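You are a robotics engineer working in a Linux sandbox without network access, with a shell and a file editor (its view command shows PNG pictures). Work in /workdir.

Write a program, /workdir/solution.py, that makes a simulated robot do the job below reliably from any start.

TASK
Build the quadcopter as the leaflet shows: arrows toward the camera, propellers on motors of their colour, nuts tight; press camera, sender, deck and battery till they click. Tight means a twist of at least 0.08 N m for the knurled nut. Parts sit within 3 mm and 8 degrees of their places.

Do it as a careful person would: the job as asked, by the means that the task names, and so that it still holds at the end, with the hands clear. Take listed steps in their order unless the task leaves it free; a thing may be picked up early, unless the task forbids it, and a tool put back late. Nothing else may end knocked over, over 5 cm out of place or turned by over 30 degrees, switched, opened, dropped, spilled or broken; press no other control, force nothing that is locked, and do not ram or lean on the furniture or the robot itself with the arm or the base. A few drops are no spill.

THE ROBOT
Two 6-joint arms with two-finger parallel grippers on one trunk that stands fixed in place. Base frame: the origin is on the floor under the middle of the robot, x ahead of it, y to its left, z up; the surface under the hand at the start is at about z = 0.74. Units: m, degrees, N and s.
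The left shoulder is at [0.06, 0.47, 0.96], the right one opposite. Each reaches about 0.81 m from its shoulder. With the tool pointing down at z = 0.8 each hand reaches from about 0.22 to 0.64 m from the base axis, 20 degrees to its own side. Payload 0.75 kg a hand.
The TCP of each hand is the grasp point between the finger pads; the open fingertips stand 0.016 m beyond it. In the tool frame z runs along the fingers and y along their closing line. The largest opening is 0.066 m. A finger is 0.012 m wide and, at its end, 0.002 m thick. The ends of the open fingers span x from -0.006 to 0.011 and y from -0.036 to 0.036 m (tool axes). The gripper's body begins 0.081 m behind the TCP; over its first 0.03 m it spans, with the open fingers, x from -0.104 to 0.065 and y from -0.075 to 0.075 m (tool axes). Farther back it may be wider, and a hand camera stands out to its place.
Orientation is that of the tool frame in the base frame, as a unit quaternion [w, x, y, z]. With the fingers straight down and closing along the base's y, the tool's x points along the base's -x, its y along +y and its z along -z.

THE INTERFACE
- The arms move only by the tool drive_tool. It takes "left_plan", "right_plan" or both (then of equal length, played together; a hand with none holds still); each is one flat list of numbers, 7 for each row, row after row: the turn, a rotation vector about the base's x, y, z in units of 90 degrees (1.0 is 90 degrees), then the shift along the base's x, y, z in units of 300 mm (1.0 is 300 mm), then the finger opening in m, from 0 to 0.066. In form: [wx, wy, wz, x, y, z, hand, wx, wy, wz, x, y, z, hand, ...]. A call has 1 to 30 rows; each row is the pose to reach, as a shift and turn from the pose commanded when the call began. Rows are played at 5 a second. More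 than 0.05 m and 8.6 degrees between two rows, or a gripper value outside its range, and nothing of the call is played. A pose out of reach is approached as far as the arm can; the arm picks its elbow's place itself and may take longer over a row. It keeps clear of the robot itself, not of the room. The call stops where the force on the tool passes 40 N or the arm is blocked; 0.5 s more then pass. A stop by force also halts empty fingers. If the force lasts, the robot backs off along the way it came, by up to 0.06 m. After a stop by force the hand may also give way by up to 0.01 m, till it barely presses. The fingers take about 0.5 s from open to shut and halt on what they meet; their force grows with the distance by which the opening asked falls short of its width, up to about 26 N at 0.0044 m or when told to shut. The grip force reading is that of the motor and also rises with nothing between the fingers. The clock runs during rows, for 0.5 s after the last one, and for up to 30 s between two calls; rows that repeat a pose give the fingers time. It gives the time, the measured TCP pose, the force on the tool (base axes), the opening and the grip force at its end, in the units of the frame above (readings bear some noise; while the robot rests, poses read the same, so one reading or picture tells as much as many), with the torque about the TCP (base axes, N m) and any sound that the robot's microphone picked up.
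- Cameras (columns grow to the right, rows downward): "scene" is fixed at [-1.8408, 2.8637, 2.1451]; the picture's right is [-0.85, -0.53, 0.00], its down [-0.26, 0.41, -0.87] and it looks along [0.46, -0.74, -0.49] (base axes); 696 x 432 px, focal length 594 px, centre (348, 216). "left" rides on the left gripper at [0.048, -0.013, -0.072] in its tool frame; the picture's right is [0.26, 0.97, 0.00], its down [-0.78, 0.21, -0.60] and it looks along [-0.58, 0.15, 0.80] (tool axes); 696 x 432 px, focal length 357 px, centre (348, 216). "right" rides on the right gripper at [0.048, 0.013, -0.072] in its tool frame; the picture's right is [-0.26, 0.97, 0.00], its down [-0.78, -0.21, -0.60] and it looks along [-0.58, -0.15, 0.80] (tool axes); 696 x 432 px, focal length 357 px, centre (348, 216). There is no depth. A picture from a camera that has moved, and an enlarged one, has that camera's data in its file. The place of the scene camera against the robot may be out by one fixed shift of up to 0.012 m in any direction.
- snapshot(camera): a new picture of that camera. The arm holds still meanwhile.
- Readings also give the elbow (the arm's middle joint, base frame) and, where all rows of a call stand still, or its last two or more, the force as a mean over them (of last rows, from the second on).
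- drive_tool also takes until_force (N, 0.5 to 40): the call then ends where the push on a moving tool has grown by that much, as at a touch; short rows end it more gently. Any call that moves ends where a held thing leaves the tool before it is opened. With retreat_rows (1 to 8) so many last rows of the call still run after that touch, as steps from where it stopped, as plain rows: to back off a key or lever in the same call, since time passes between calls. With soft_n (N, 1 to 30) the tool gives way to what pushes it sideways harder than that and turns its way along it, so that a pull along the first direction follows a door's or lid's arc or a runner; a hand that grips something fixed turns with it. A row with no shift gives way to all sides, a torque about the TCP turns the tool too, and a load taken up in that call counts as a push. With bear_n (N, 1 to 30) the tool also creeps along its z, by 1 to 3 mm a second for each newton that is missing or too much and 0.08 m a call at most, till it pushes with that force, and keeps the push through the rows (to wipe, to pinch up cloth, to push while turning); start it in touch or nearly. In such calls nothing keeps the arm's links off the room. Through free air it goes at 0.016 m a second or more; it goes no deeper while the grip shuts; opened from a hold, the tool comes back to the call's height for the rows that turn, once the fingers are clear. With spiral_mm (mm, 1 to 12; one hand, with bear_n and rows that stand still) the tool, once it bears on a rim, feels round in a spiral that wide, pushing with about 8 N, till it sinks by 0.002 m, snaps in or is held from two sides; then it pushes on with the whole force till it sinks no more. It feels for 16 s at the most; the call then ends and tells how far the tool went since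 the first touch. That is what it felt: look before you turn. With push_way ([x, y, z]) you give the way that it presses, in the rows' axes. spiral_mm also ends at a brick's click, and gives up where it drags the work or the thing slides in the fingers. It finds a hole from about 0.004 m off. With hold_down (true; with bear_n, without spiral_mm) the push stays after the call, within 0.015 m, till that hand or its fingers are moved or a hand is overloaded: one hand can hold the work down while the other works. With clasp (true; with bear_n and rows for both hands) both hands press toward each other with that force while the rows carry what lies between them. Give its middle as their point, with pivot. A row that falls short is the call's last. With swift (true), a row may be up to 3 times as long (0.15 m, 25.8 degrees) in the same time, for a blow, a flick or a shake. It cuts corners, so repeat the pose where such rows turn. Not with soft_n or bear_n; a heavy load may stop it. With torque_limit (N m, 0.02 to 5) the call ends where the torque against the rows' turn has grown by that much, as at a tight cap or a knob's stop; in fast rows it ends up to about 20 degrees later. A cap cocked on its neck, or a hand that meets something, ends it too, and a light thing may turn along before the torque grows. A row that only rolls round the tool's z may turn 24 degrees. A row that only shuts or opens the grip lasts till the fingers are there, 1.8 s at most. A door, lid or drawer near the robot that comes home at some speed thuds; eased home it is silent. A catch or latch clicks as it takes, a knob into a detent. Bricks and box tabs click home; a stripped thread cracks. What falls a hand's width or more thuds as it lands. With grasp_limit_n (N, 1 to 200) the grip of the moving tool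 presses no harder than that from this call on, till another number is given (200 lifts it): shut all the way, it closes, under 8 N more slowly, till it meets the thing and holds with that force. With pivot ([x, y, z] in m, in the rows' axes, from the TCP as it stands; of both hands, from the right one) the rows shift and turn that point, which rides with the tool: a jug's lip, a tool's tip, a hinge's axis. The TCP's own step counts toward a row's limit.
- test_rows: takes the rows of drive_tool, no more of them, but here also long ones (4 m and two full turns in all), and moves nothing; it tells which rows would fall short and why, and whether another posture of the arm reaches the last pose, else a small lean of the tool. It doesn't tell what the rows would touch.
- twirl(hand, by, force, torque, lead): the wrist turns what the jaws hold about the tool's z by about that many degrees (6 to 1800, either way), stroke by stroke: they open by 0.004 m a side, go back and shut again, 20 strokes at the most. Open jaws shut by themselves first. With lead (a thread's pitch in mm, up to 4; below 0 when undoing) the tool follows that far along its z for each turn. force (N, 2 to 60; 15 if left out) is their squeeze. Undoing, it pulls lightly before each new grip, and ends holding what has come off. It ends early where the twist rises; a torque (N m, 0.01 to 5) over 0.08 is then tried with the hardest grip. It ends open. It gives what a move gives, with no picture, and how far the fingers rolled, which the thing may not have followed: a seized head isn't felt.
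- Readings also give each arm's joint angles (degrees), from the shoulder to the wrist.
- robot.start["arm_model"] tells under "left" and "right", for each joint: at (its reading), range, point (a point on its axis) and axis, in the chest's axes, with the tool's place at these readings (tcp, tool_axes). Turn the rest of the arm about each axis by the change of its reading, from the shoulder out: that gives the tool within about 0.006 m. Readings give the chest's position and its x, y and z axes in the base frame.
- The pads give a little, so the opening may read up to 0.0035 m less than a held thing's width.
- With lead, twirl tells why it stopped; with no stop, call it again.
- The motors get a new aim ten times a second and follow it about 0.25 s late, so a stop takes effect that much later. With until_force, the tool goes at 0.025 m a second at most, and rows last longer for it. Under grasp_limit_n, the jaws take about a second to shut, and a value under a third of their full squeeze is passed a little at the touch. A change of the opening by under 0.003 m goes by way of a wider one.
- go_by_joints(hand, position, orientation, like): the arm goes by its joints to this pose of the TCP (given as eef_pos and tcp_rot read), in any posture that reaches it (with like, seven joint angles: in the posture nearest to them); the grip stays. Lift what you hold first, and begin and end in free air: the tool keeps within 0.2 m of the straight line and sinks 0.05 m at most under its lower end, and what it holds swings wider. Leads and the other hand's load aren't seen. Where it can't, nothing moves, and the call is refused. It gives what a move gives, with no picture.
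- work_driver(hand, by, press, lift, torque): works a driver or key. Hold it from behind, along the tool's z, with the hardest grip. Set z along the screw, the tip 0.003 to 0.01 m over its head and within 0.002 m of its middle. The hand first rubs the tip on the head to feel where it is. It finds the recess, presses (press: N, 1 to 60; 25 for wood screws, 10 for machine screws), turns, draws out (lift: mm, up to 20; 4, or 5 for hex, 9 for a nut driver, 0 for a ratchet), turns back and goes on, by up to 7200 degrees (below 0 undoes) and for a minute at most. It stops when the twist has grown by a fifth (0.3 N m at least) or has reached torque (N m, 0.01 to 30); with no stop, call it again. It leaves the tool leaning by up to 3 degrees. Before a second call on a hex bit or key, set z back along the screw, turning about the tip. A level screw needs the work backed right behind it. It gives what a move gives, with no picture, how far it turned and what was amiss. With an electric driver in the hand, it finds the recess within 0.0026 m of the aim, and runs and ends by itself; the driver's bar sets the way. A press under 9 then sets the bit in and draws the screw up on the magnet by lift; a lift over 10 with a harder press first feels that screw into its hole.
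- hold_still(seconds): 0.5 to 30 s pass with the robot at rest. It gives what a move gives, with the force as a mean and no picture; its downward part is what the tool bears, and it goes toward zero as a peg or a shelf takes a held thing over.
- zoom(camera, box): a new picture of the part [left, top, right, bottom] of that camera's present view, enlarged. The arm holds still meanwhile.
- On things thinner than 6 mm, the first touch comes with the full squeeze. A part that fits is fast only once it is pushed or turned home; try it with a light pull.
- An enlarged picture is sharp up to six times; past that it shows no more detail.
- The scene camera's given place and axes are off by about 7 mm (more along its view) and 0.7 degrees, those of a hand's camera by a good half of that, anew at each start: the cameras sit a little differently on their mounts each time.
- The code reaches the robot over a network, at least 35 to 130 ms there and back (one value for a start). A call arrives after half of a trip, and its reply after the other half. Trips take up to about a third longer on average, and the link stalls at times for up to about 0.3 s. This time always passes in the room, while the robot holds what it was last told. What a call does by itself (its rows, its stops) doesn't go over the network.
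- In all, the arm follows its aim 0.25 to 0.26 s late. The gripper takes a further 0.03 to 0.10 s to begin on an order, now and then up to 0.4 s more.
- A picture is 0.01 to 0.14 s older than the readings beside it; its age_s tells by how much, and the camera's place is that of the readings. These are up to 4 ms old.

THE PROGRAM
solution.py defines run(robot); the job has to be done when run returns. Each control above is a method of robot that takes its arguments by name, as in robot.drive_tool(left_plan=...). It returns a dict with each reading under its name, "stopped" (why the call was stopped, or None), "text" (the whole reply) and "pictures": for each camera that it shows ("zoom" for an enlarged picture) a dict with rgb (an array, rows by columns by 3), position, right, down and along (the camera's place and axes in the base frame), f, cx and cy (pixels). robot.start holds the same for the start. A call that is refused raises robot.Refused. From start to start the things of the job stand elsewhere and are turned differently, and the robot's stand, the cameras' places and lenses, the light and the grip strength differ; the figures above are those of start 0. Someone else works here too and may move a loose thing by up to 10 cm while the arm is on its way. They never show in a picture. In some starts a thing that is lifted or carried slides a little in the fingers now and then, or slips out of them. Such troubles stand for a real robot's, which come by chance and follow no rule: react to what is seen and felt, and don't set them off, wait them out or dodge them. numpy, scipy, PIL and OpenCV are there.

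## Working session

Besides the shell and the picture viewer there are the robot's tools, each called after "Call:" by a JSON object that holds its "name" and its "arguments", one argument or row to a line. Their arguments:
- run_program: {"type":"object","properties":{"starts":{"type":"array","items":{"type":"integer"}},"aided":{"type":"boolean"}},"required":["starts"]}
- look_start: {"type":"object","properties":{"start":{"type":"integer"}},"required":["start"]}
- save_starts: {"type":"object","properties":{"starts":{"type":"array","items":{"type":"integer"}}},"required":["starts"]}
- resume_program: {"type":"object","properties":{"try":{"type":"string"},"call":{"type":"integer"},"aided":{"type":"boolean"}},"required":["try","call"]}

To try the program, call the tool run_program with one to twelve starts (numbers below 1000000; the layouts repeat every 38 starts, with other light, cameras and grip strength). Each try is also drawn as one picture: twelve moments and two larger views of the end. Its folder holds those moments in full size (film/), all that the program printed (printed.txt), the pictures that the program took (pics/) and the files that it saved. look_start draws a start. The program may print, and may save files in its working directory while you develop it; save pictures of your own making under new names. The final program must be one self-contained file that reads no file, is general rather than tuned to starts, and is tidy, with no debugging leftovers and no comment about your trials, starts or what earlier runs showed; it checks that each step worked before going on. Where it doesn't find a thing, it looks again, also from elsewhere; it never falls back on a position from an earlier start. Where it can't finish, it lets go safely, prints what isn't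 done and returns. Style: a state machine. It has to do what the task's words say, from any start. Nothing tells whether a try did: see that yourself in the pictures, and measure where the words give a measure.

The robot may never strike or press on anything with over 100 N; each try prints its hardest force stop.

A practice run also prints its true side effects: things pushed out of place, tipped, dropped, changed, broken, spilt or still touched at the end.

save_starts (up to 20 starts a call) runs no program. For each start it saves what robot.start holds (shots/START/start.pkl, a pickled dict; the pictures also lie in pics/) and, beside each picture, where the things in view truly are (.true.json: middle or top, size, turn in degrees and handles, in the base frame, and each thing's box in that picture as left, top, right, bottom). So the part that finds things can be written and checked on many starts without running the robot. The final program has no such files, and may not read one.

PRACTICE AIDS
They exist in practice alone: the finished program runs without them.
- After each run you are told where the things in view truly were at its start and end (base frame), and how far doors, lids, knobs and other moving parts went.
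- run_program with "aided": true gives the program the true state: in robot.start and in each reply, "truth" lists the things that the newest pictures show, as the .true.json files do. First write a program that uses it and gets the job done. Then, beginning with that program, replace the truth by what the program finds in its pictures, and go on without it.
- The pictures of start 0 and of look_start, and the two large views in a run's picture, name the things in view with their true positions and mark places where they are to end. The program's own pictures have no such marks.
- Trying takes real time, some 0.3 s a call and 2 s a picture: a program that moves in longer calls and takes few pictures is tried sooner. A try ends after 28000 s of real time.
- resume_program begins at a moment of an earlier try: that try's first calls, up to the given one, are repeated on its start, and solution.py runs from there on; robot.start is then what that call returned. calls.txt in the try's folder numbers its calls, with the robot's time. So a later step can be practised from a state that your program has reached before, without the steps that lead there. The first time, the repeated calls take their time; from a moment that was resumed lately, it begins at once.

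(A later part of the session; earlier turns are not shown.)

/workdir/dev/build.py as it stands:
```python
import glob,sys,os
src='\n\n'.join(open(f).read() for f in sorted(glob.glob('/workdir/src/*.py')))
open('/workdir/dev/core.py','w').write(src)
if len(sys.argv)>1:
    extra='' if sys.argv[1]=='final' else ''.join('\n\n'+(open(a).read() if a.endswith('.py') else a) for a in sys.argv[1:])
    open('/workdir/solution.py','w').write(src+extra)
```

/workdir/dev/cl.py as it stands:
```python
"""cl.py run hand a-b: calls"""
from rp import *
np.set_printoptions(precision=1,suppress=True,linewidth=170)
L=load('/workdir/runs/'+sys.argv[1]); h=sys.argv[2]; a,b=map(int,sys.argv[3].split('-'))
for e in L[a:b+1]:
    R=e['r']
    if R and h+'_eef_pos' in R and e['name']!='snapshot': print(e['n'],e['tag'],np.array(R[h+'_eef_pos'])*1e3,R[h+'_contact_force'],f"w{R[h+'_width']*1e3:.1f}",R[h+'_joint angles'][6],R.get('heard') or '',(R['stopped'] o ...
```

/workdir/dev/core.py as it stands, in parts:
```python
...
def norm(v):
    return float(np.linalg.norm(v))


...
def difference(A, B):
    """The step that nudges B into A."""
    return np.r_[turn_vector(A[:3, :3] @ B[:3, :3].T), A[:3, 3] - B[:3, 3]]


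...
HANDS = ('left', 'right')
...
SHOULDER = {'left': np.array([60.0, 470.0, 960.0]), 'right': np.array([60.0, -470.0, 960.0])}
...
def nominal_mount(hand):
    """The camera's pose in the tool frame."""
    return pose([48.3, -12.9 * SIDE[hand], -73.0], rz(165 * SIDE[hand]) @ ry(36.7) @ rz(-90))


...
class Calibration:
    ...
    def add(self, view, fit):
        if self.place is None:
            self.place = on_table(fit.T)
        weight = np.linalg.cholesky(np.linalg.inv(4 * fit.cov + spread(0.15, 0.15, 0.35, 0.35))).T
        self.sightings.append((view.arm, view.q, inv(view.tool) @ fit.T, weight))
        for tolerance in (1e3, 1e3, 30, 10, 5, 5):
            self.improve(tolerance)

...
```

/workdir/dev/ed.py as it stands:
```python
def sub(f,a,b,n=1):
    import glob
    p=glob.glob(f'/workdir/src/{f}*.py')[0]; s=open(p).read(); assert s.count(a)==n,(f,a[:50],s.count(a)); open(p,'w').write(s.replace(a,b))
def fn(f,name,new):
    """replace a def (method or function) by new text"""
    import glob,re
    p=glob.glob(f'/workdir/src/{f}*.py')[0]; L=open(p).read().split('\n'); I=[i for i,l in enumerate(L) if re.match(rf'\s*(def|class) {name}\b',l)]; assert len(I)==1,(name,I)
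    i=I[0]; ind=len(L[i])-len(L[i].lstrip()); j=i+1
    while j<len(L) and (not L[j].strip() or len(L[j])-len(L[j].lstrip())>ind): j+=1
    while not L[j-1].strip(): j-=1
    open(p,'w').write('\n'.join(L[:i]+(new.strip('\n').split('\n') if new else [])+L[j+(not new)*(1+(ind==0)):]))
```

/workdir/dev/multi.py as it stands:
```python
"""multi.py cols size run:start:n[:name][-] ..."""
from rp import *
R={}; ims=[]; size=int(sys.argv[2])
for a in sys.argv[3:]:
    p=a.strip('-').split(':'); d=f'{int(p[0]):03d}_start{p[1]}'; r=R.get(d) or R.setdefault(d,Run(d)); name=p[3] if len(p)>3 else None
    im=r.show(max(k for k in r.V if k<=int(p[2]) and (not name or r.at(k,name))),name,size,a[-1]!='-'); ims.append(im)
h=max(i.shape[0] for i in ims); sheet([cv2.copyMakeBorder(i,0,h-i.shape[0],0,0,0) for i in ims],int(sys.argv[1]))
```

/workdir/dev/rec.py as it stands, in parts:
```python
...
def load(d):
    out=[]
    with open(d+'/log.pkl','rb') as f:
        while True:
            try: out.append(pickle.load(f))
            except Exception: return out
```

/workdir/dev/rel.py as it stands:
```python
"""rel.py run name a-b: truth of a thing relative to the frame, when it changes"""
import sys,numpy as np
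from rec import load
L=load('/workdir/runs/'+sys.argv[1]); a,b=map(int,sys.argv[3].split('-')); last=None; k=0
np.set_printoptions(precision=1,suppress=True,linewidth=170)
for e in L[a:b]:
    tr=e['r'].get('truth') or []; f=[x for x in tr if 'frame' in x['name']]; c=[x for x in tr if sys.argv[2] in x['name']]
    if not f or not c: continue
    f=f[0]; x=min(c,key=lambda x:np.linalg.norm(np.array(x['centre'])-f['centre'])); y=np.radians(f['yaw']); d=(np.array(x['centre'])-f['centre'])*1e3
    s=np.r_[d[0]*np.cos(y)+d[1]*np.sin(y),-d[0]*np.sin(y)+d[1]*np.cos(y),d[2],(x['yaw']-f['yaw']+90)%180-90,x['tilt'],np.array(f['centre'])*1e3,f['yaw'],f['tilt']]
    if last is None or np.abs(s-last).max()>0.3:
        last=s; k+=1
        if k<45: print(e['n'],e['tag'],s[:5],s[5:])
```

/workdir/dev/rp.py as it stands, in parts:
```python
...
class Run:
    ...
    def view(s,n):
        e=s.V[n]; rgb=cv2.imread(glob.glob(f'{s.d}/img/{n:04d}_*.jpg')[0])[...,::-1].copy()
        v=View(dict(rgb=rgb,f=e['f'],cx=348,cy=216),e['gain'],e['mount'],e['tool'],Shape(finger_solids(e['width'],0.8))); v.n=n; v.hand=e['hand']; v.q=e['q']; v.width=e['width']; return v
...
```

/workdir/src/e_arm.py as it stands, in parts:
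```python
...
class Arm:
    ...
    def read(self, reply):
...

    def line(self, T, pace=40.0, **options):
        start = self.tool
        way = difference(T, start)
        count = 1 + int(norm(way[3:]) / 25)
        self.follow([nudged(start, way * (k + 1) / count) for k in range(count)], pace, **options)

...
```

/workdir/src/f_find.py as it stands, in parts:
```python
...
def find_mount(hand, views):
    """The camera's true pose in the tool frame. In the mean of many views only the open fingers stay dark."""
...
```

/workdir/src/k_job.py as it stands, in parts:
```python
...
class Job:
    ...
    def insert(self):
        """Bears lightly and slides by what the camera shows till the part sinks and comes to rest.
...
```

```bash
cd /workdir/dev; python cl.py 027_start136 right 891-912 | cut -c1-150; python cl.py 027_start119 right 78-86 | cut -c1-150; python - <<'EOF'
import sys; sys.path.insert(0,'/workdir/dev')
from rp import *
L=load('/workdir/runs/027_start130'); S=set()
for e in L[:70]:
    for x in e['r'].get('truth') or []:
        if 'nut' in x['name']: S.add(tuple(x['centre']))
print(S)
EOF
python multi.py 3 600 27:136:892 27:136:894 27:136:904
```

```text
891 approach [ 295.7 -433.7  802. ] [1.4, 0.0, 2.7] w66.0 10.9  
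893 grasp [ 298.2 -432.6  774.1] [0.2, 0.2, 2.7] w31.0 9.7  
895 grasp [ 296.5 -433.   770.8] [-0.6, -0.3, 2.9] w22.0 9.7  
896 grasp [ 297.5 -433.5  771.5] [0.6, 0.7, -4.4] w22.0 10.0  
897 grasp [ 301.  -432.6  770.7] [-1.0, 0.3, 3.5] w22.0 10.6  stopped in row 2 (right hand): the force on the to
898 recover [ 300.1 -433.2  771. ] [2.7, 0.0, -3.7] w29.8 10.8  
899 recover [ 298.  -434.1  787.5] [-1.2, -0.3, -4.1] w29.8 10.7  
900 approach [ 298.7 -433.8  802.2] [-0.6, -0.9, -4.0] w29.8 10.4  
901 approach [ 298.7 -434.5  804.8] [2.1, 0.8, -3.3] w66.0 9.7  
903 grasp [ 298.  -433.2  775.1] [1.5, -0.2, 2.1] w31.0 10.4  
905 grasp [ 297.  -432.9  771.9] [0.1, 0.3, 3.2] w22.0 9.1  
906 grasp [ 297.5 -433.2  761.1] [-2.9, -0.1, 15.0] w22.0 9.3  
908 grasp [ 297.7 -433.3  761. ] [-1.4, 0.3, 10.5] w14.9 9.3  
909 grasp [ 296.3 -433.7  782.8] [-0.7, 0.5, -4.1] w14.9 9.6  
911 carry [371.9 -76.2 779.6] [-1.7, -3.3, 1.1] w14.9 -7.4  
78 grasp [520.9 -16.9 776.9] [-7.4, -6.0, 1.4] w62.0 120.0  
80 grasp [521.9 -15.9 760.7] [-8.0, -5.5, 1.1] w62.0 119.7  
82 grasp [522.4 -15.3 761. ] [2.0, 1.5, 7.2] w47.6 119.4  
83 grasp [518.8 -18.7 774.9] [10.6, 8.3, -6.7] w47.6 120.2  
84 recover [515.6 -20.8 780.8] [5.8, 6.1, -6.0] w47.6 120.5  
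85 carry [443.4   9.4 783. ] [-6.2, -5.3, -1.1] w47.6 95.7  
{(0.35, -0.155, 0.746), (0.372, 0.004, 0.746), (0.37, -0.104, 0.746), (0.716, -0.436, 0.746)}
```

View /tmp/m.png

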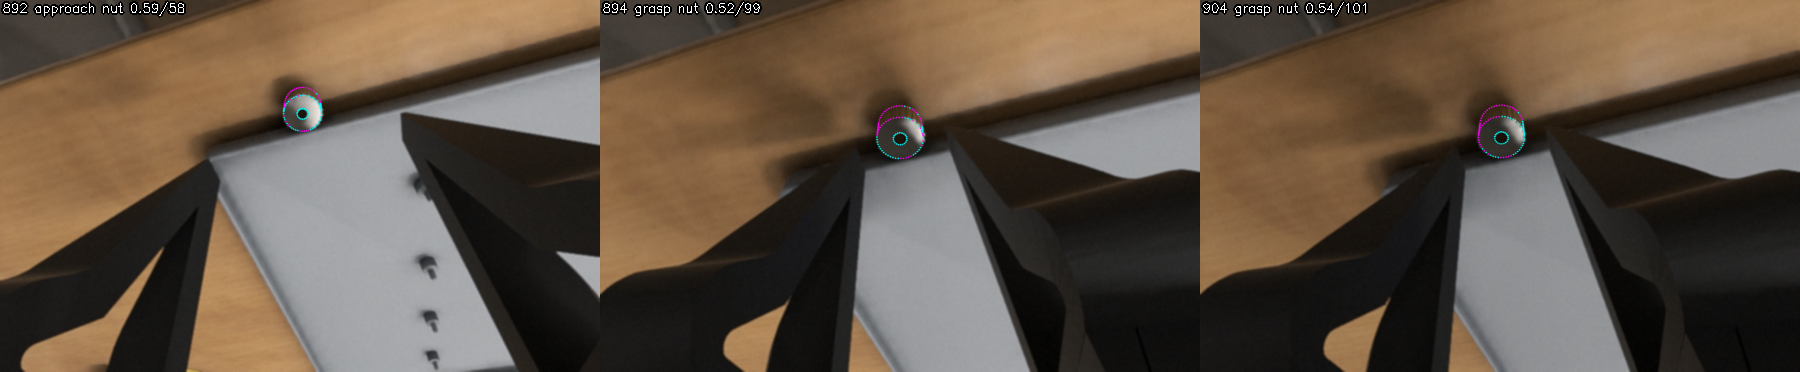

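```bash
cd /workdir/dev; cat > t_tilt.py <<'EOF'
from rp import *
out=[]
for d in sorted(glob.glob('/workdir/runs/02[3567]_start*')):
    r=Run(d); prev=None
    for f in r.fits:
        if f['tag']=='inspect' and f['fit']=='frame' and prev and prev['tag']=='set_down': out.append((round(np.degrees(np.arccos(f['T'][2,2])),1),round(f['T'][2,3]-740,1),d[14:],f['views'][0]))
        prev=f
print(len(out)); print(*sorted(out)[::-1][:8],sep='\n')
EOF
python t_tilt.py; cat ../src/h_room.py
```

```text
87
(np.float64(1.8), np.float64(1.8), '027_start130', 1053)
(np.float64(0.8), np.float64(-0.8), '025_start41', 109)
(np.float64(0.6), np.float64(0.8), '023_start16', 491)
(np.float64(0.5), np.float64(0.4), '027_start120', 94)
(np.float64(0.5), np.float64(-0.2), '026_start72', 375)
(np.float64(0.5), np.float64(-0.3), '025_start71', 863)
(np.float64(0.5), np.float64(-0.7), '026_start72', 837)
(np.float64(0.4), np.float64(1.8), '025_start71', 115)
# ---------------------------------------------------------------------------- the table

MAP_CORNER, MAP_SIZE, COARSE = np.array([100.0, -760.0]), np.array([760, 1520]), 4
TUB = 70  # the height of the tub, and of anything else that is not of the kit


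def coarse_cells():
    cells = np.stack(np.meshgrid(*map(np.arange, MAP_SIZE // COARSE), indexing='ij'), -1)
    return np.dstack([MAP_CORNER + COARSE * (cells + 0.5), np.full(cells.shape[:2], TABLE)])


def table_survey(views, height=0):
    """For each cell so high over the table, the share of its views that show wood, and a step along x."""
    points = coarse_cells() + height * UP
    seen, wood, step = np.zeros((3, *points.shape[:2]), np.float32)
    for view in views:
        free = view.clear(points) & (unit(view.eye - points)[..., 2] > 0.5)
        here, nearer, farther = (view.at(view.project(points[free] + [x, 0, 0])[0])
                                 for x in (0, -3, 3))
        seen[free] += 1
        wood[free] += suits(WOOD, here)
        step[free] += suits(WOOD, farther) * ramp(
            np.linalg.norm(np.float32(farther) - nearer, axis=1), 8, 25)
    return np.where(seen, wood / seen.clip(1), 0.5), step / seen.clip(1)


def find_trays(views, wood_share):
    """The poses of the left and the right tray, as rectangles of grey within wood."""
    cells = COARSE * np.stack(np.meshgrid(*[np.arange(-54, 55)] * 2, indexing='ij'), -1)
    best, best_yaw = np.zeros((2, *wood_share.shape))
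    for yaw in np.arange(-180, 0, 2.0):
        beyond = (np.abs(cells @ rz(yaw)[:2, :2]) - TRAY).max(-1)
        border = np.float32(np.sign(beyond) * (np.abs(beyond) < 20))
        score = cv2.filter2D(wood_share - 0.5, -1, border / np.abs(border).sum(),
                             borderType=cv2.BORDER_CONSTANT)
        best_yaw[score > best] = yaw
        best = np.maximum(best, score)
    trays, cov = [], spread(0.05, 3, 6, 0.3)
    for _ in HANDS:
        i, j = np.unravel_index(best.argmax(), best.shape)
        best[:, max(0, j - 60):j + 60] = 0
        T = pose([*MAP_CORNER + COARSE * np.array([i + 0.5, j + 0.5]), TABLE], rz(best_yaw[i, j]))
        near = sorted(views, key=lambda view: -view.inside(
            view.project(apply(T, RIM.corners))[0]).mean())
        trays.append(refine(TRAY_OUTLINE, T, near[:4], T, cov).T)
    return sorted(trays, key=lambda T: -T[1, 3])


def likeliest_place(frame, views):
    """Where the colours of the motors say that the frame has got to, turned by 75 degrees at most."""
    cells = coarse_cells() + MOTOR_TOP * UP
    seen = [(view.clear(cells), view.at(view.project(cells)[0])) for view in views]
    shares = {colour: np.sqrt(ring_mean(sum(free * suits(colour, rgb) for free, rgb in seen)
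                                        / (0.5 + sum(free for free, _ in seen)), 0, 3.5).clip(0))
              for colour in (BLUE, GREEN)}
    best = 0, frame.T
    for yaw in yaw_of(frame.T) + np.arange(-75, 76, 3):
        score = sum(np.roll(shares[colour], np.rint(-rz(yaw)[:2, :2] @ motor / COARSE).astype(int), (0, 1))
                    for motor, colour in zip(MOTORS, motor_colours(frame.kind)))
        if score.max() > best[0]:
            best = score.max(), pose(cells.reshape(-1, 3)[score.argmax()], rz(yaw))
    return on_table(best[1])


def find_table_edge(step_share, trays):
    """The table's near edge as x at y = 0 and its slope. It is at least as near as the trays."""
    limit = min(apply(T, RIM.corners)[:, 0].min() for T in trays)
    y = np.arange(-500, 500, COARSE)
    best = 0.35, limit, 0.0
    for x, slope in itertools.product(np.arange(limit - 150, limit, 2), np.arange(-0.1, 0.1, 0.005)):
        i, j = ((np.c_[x + slope * y, y] - MAP_CORNER) // COARSE).astype(int).clip(0).T
        best = max(best, (step_share[i, j].mean(), x, slope))
    return best[1:]


class Thing:
    """A part, the frame or a tray, where it was last seen. A mounted part rides on the frame."""

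    def __init__(self, shape, T, kind=None):
        self.shape, self.T, self.kind, self.seat = shape, T, kind, None

    @property
    def middle(self):
        return apply(self.T, self.shape.middle)

    def distance(self, point):
        if norm(point - self.middle) > self.shape.radius + 20:
            return np.inf
        return self.shape.distance(apply(inv(self.T), [point]))[0]


class Heights:
    """A map of how high things stand above the table, one cell to a millimetre."""

    def __init__(self, ground, things=()):
        self.cells, self.grown = ground.copy(), {}
        for thing in things:
            for solid in thing.shape.solids:
                corners = apply(thing.T, solid.corners)
                outline = np.int32(corners[:, :2] - MAP_CORNER).clip(0, MAP_SIZE - 1)
                (x0, y0), (x1, y1) = outline.min(0), outline.max(0) + 1
                patch = np.zeros((x1 - x0, y1 - y0), np.uint8)
                cv2.fillConvexPoly(patch, cv2.convexHull(np.int32(outline[:, ::-1] - [y0, x0])),
                                   float(corners[:, 2].max() - TABLE))
                self.cells[x0:x1, y0:y1] = np.maximum(self.cells[x0:x1, y0:y1], patch)

    def under(self, points, margin=0):
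        """The z of the highest thing within a margin round each point."""
        if margin not in self.grown:
            disc = cv2.getStructuringElement(cv2.MORPH_ELLIPSE, (2 * margin + 1,) * 2)
            self.grown[margin] = cv2.dilate(self.cells, disc)
        return TABLE + on_map(self.grown[margin], points)

    def clearance(self, points, margin):
        return (points[..., 2] - self.under(points, margin)).min(-1)


def on_map(cells, points):
    index = (points[..., :2] - MAP_CORNER).astype(np.int32).clip(0, MAP_SIZE - 1)
    return cells[index[..., 0], index[..., 1]]


class Room:
    """The table and what stands on it. Until it is surveyed, it is taken to be crowded."""

    def __init__(self):
        self.frame, self.trays, self.parts, self.edge = None, [], [], (0, 0)
        x = coarse_cells()[..., 0]
        self.set_ground(np.maximum(75, 1.6 * (x - 570)), x < 0)

    def set_ground(self, heights, bare):
        """Takes the coarse maps of things that aren't of the kit, and of the bare table."""
        x, y, _ = coarse_cells().transpose(2, 0, 1)
        robot = np.maximum(98 * (x < 200), 255 * (np.hypot(x - 60, np.abs(y) - 470) < 100))
        self.ground, self.bare = (
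            np.uint8(cells).repeat(COARSE, 0).repeat(COARSE, 1)
            for cells in (np.maximum(heights, robot).clip(0, 255), bare))

    def survey(self, views):
        """Maps the trays, the table's edge and other things: the wide one is the leaning leaflet."""
        wood, step = table_survey(views)
        left, right = find_trays(views, wood)
        self.trays = [Thing(RIM, left), Thing(RIM, right), Thing(ELECTRONICS_RESTS, left)]
        cells = coarse_cells()
        self.edge = find_table_edge(step, (left, right))
        table = self.from_edge(cells) > 0
        kit = Heights(0 * self.ground, self.trays + [self.frame]).under(cells, 4) > TABLE
        others = morph(morph(np.uint8((wood < 0.4) & table & ~kit), cv2.MORPH_CLOSE, 2),
                       cv2.MORPH_OPEN, 17)
        count, labels, boxes, _ = cv2.connectedComponentsWithStats(others)
        heights, overhung = np.zeros(wood.shape), table_survey(views, TUB)[0] < 0.04
        for label in range(1, count):
            region = morph(np.uint8(labels == label), cv2.MORPH_DILATE, 5) & (wood < 0.4) & ~kit
            if boxes[label, cv2.CC_STAT_WIDTH] * COARSE > 360:
                heights += 1.5 * COARSE * np.maximum.accumulate(region, axis=0).cumsum(0)
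            else:
                heights += (TUB + 6) * (region | morph(region, cv2.MORPH_DILATE, 13) & overhung)
        self.set_ground(heights, table & (heights == 0) & (np.abs(cells[..., 1]) < 600))

    def from_edge(self, points):
        return points[..., 0] - self.edge[0] - self.edge[1] * points[..., 1]

    def things(self):
        return self.trays + self.parts + [self.frame] * (self.frame is not None)

    def assembly(self):
        return [self.frame] + [part for part in self.parts if part.seat is not None]

    def blades(self):
        return [part for part in self.assembly() if part.kind in PROPELLERS.values()]

    def loose(self, kind=None):
        return [part for part in self.parts if part.seat is None and kind in (None, part.kind)]

    def with_riders(self, thing):
        return self.assembly() if thing is self.frame else [thing]

    def points_of(self, thing):
        """Points on a thing and on what rides on it, in its own axes."""
        return np.concatenate([apply(inv(thing.T) @ rider.T, rider.shape.points)
                               for rider in self.with_riders(thing)])

    def put(self, thing, T):
        thing.T = T
        for rider in self.with_riders(thing)[1:]:
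            rider.T = T @ rider.seat

    def mount(self, part, seat):
        """Lets a part ride on the frame. The deck hides so much of it that the two are seen as one."""
        part.seat, part.T = seat, self.frame.T @ seat
        if part.kind is DECK:
            self.frame.shape = Shape(self.frame.shape.solids + deck_solids(seat[2, 3]))

    def around(self, thing):
        """The shapes and poses of what may hide a thing."""
        return [(other.shape, other.T) for other in self.things()
                if other is not thing and (other.kind is not DECK or other.seat is None)
                and norm(other.middle - thing.middle) < other.shape.radius + thing.shape.radius + 30]

    def floor(self, points):
        """The z of the table or of a tray's floor under each point."""
        inside = [(np.abs(apply(inv(tray.T), points)[..., :2]) < TRAY).all(-1) for tray in self.trays]
        return TABLE + 4.0 * np.any(inside, axis=0)

    def expected(self, thing, reach, view):
        """The pose at which to look for a thing and its covariance. Low things stand on the floor.
        The more the tool leans, the less well its pose is known."""
        doubt = 2.5 * ramp(180 - tilt_of(view.tool), 20, 50)
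        if thing is self.frame:
            return on_table(thing.T), spread(0.3, 0.5 + reach / 3, reach, 0.8)
        lift = apply(thing.T, thing.shape.corners)[:, 2].min() - self.floor(thing.middle)
        lean = 5 if thing.kind.slant(thing.T) > 6 else thing.kind.lean
        if lift < 3.5 and lean < 1:
            return raised(thing.T, -0.3 - lift), spread(0.4 + doubt / 2, 8, 10, 0.25 + doubt)
        return thing.T, spread(lean + 0.3 + doubt / 2, 8, 10, 2 + doubt / 2)

    def see_trays(self, view):
        """Corrects the places of the trays, which slide easily."""
        for tray in self.trays[:2]:
            fit = refine(TRAY_OUTLINE, tray.T, [view], tray.T, spread(0.02, 0.5, 2, 0.1),
                         self.around(tray), rounds=((12, 6, 2), (3, 1.2, 0.8)))
            if fit.quality > 0.4 and fit.support > 60:
                tray.T = on_table(fit.T)
        self.trays[2].T = self.trays[0].T

    def heights(self, without=()):
        return Heights(self.ground, [thing for thing in self.things() if thing not in without])

    def missing(self, kind):
        return KIT[kind] - sum(part.kind is kind for part in self.parts)

    def strangers(self, views):
        """Points over the free floor where all views show edges, likeliest first."""
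        cells = coarse_cells().reshape(-1, 3)
        cells[:, 2] = self.floor(cells) + 10
        cells = cells[(self.heights().under(cells, 6) < cells[:, 2] - 5) & (on_map(self.bare, cells) > 0)]
        seen, busy = np.zeros((2, len(cells)))
        for view in views:
            free = view.clear(cells) & (unit(view.eye - cells)[:, 2] > 0.6)
            edges = cv2.blur(np.float32(morph(view.rgb, cv2.MORPH_GRADIENT, 3).max(2) > 24), (23, 23))
            columns, rows = view.project(cells[free])[0].astype(int).T
            seen[free] += 1
            busy[free] += np.log(0.03 + edges[rows, columns])
        busy = np.exp((busy - 1) / (seen + 0.3)) * (seen > 1)
        while busy.max() > 0.44:
            point = cells[busy.argmax()]
            busy[np.linalg.norm(cells - point, axis=1) < 20] = 0
            yield point

    def find_parts(self, views):
        """Adds the parts of the kit that these views show and that aren't known yet."""
        for kind in filter(self.missing, KIT):
            found, heights, tries = {}, self.heights(), 20
            sources = (marks(kind, views, self.things()), True), (self.strangers(views), False)
            for point, marked in ((point, marked) for points, marked in sources for point in points):
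                sure = [thing for thing, fit in found.items() if fit.quality > kind.quality + 0.15]
                if len(sure) >= self.missing(kind) or not tries:
                    break
                known = self.parts + [self.frame] + sure
                if not on_map(self.bare, point) or any(t.distance(point) < 3 for t in known):
                    continue
                fit, tries = fit_part(kind, point, marked, views), tries - 1
                thing, corners = Thing(kind.shape, fit.T, kind), apply(fit.T, kind.shape.corners)
                rests = TABLE - 10 < corners[:, 2].min() < heights.under(corners, 8).max() + 17
                same = [t for t in found if norm((t.middle - thing.middle)[:2]) < 9.5]
                if (fit.quality > kind.quality and fit.support > 25 and rests
                        and all(found[t].merit < fit.merit for t in same)
                        and all(t.distance(thing.middle) > 0.5 for t in known)):
                    found = {**{t: found[t] for t in found if t not in same}, thing: fit}
            for thing in sorted(found, key=lambda t: -found[t].merit)[:self.missing(kind)]:
                sunk = self.floor(thing.middle) - apply(thing.T, kind.shape.corners)[:, 2].min()
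                thing.T = raised(thing.T, max(sunk, 0))
                self.parts.append(thing)
```

```bash
cd /workdir/dev; cat > t_moved.py <<'EOF'
from rp import *
import re
TN={'nut':'knurled nut','standoff':'purple standoff','camera':'white flight camera','sender':'silver video sender','battery':'yellow flight battery','deck':'top deck','blue propeller':'blue propeller','green propeller':'green propeller','power board':'red power board','flight board':'blue flight board','spacer':'orange stack spacer','frame':'frame'}
for d in sorted(glob.glob(f'/workdir/runs/{sys.argv[1]}_start*')):
    T=open(d+'/out.txt').read().split('\n'); L=None; seen=set()
    for l in T:
        m=re.match(r'#(\d+) ',l)
        if m: n=int(m[1])
        m=re.match(r'MOVE (.*) (left|right) cost.*from \[(.*?)\]',l)
        if m: name=m[1]; p=np.array(m[3].split(),float)
        if l.startswith('APPROACH') and 'not where' in l and name not in seen:
            seen.add(name); L=L or load(d); last=None; new=None
            near=lambda e,p,r:[np.array(x['centre'][:2])*1e3 for x in e['r'].get('truth') or [] if TN[name] in x['name'] and norm(np.array(x['centre'][:2])*1e3-p[:2])<r]
            for e in L[:n+2]:
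                if near(e,p,14): last=e['n']
            print(d[14:],name,'lost at',n,'last seen there',last)
EOF
python t_moved.py '02[3567]' | head -40
```

```text
023_start14 nut lost at 1003 last seen there 898
023_start16 battery lost at 948 last seen there 947
023_start2 nut lost at 797 last seen there 791
023_start3 nut lost at 807 last seen there 798
023_start31 nut lost at 1007 last seen there 1008
023_start6 nut lost at 625 last seen there 620
025_start41 standoff lost at 429 last seen there 425
025_start42 nut lost at 1016 last seen there None
026_start55 nut lost at 806 last seen there 807
026_start62 spacer lost at 169 last seen there 170
026_start64 nut lost at 880 last seen there 879
026_start79 nut lost at 826 last seen there 827
027_start121 nut lost at 604 last seen there 76
027_start130 spacer lost at 174 last seen there None
027_start130 nut lost at 1092 last seen there 1063
```

```bash
cd /workdir/dev; cat > /tmp/e3.py <<'EOF'
import sys; sys.path.insert(0,'/workdir/dev')
from ed import *
sub('e_arm','''    def line(self, T, pace=40.0, **options):
        start = self.tool
''','''    def line(self, T, pace=40.0, **options):
        """Goes straight to a pose, more slowly near the shoulder, where the arm is stiff."""
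        pace *= min(1, norm((T[:3, 3] - SHOULDER[self.hand])[:2]) / 420) ** 2
        start = self.tool
''')
EOF
python /tmp/e3.py; python build.py dbg.py; python - <<'EOF'
import sys; sys.path.insert(0,'/workdir/dev')
from rp import *
r=Run('027_start130')
for h in HANDS: print(difference(find_mount(h,[r.view(n) for n,e in r.V.items() if e['hand']==h and n<45][:11]),nominal_mount(h)))
EOF
cp -r ../src ../old/src_028
df -h /workdir | tail -1
```

```text
[-0.04  0.02  0.24  1.26 -4.25 -6.47]
[-0.06  0.   -0.   -2.56 -0.11  3.24]
/dev/vda        252G   17G   65G  21% /
```

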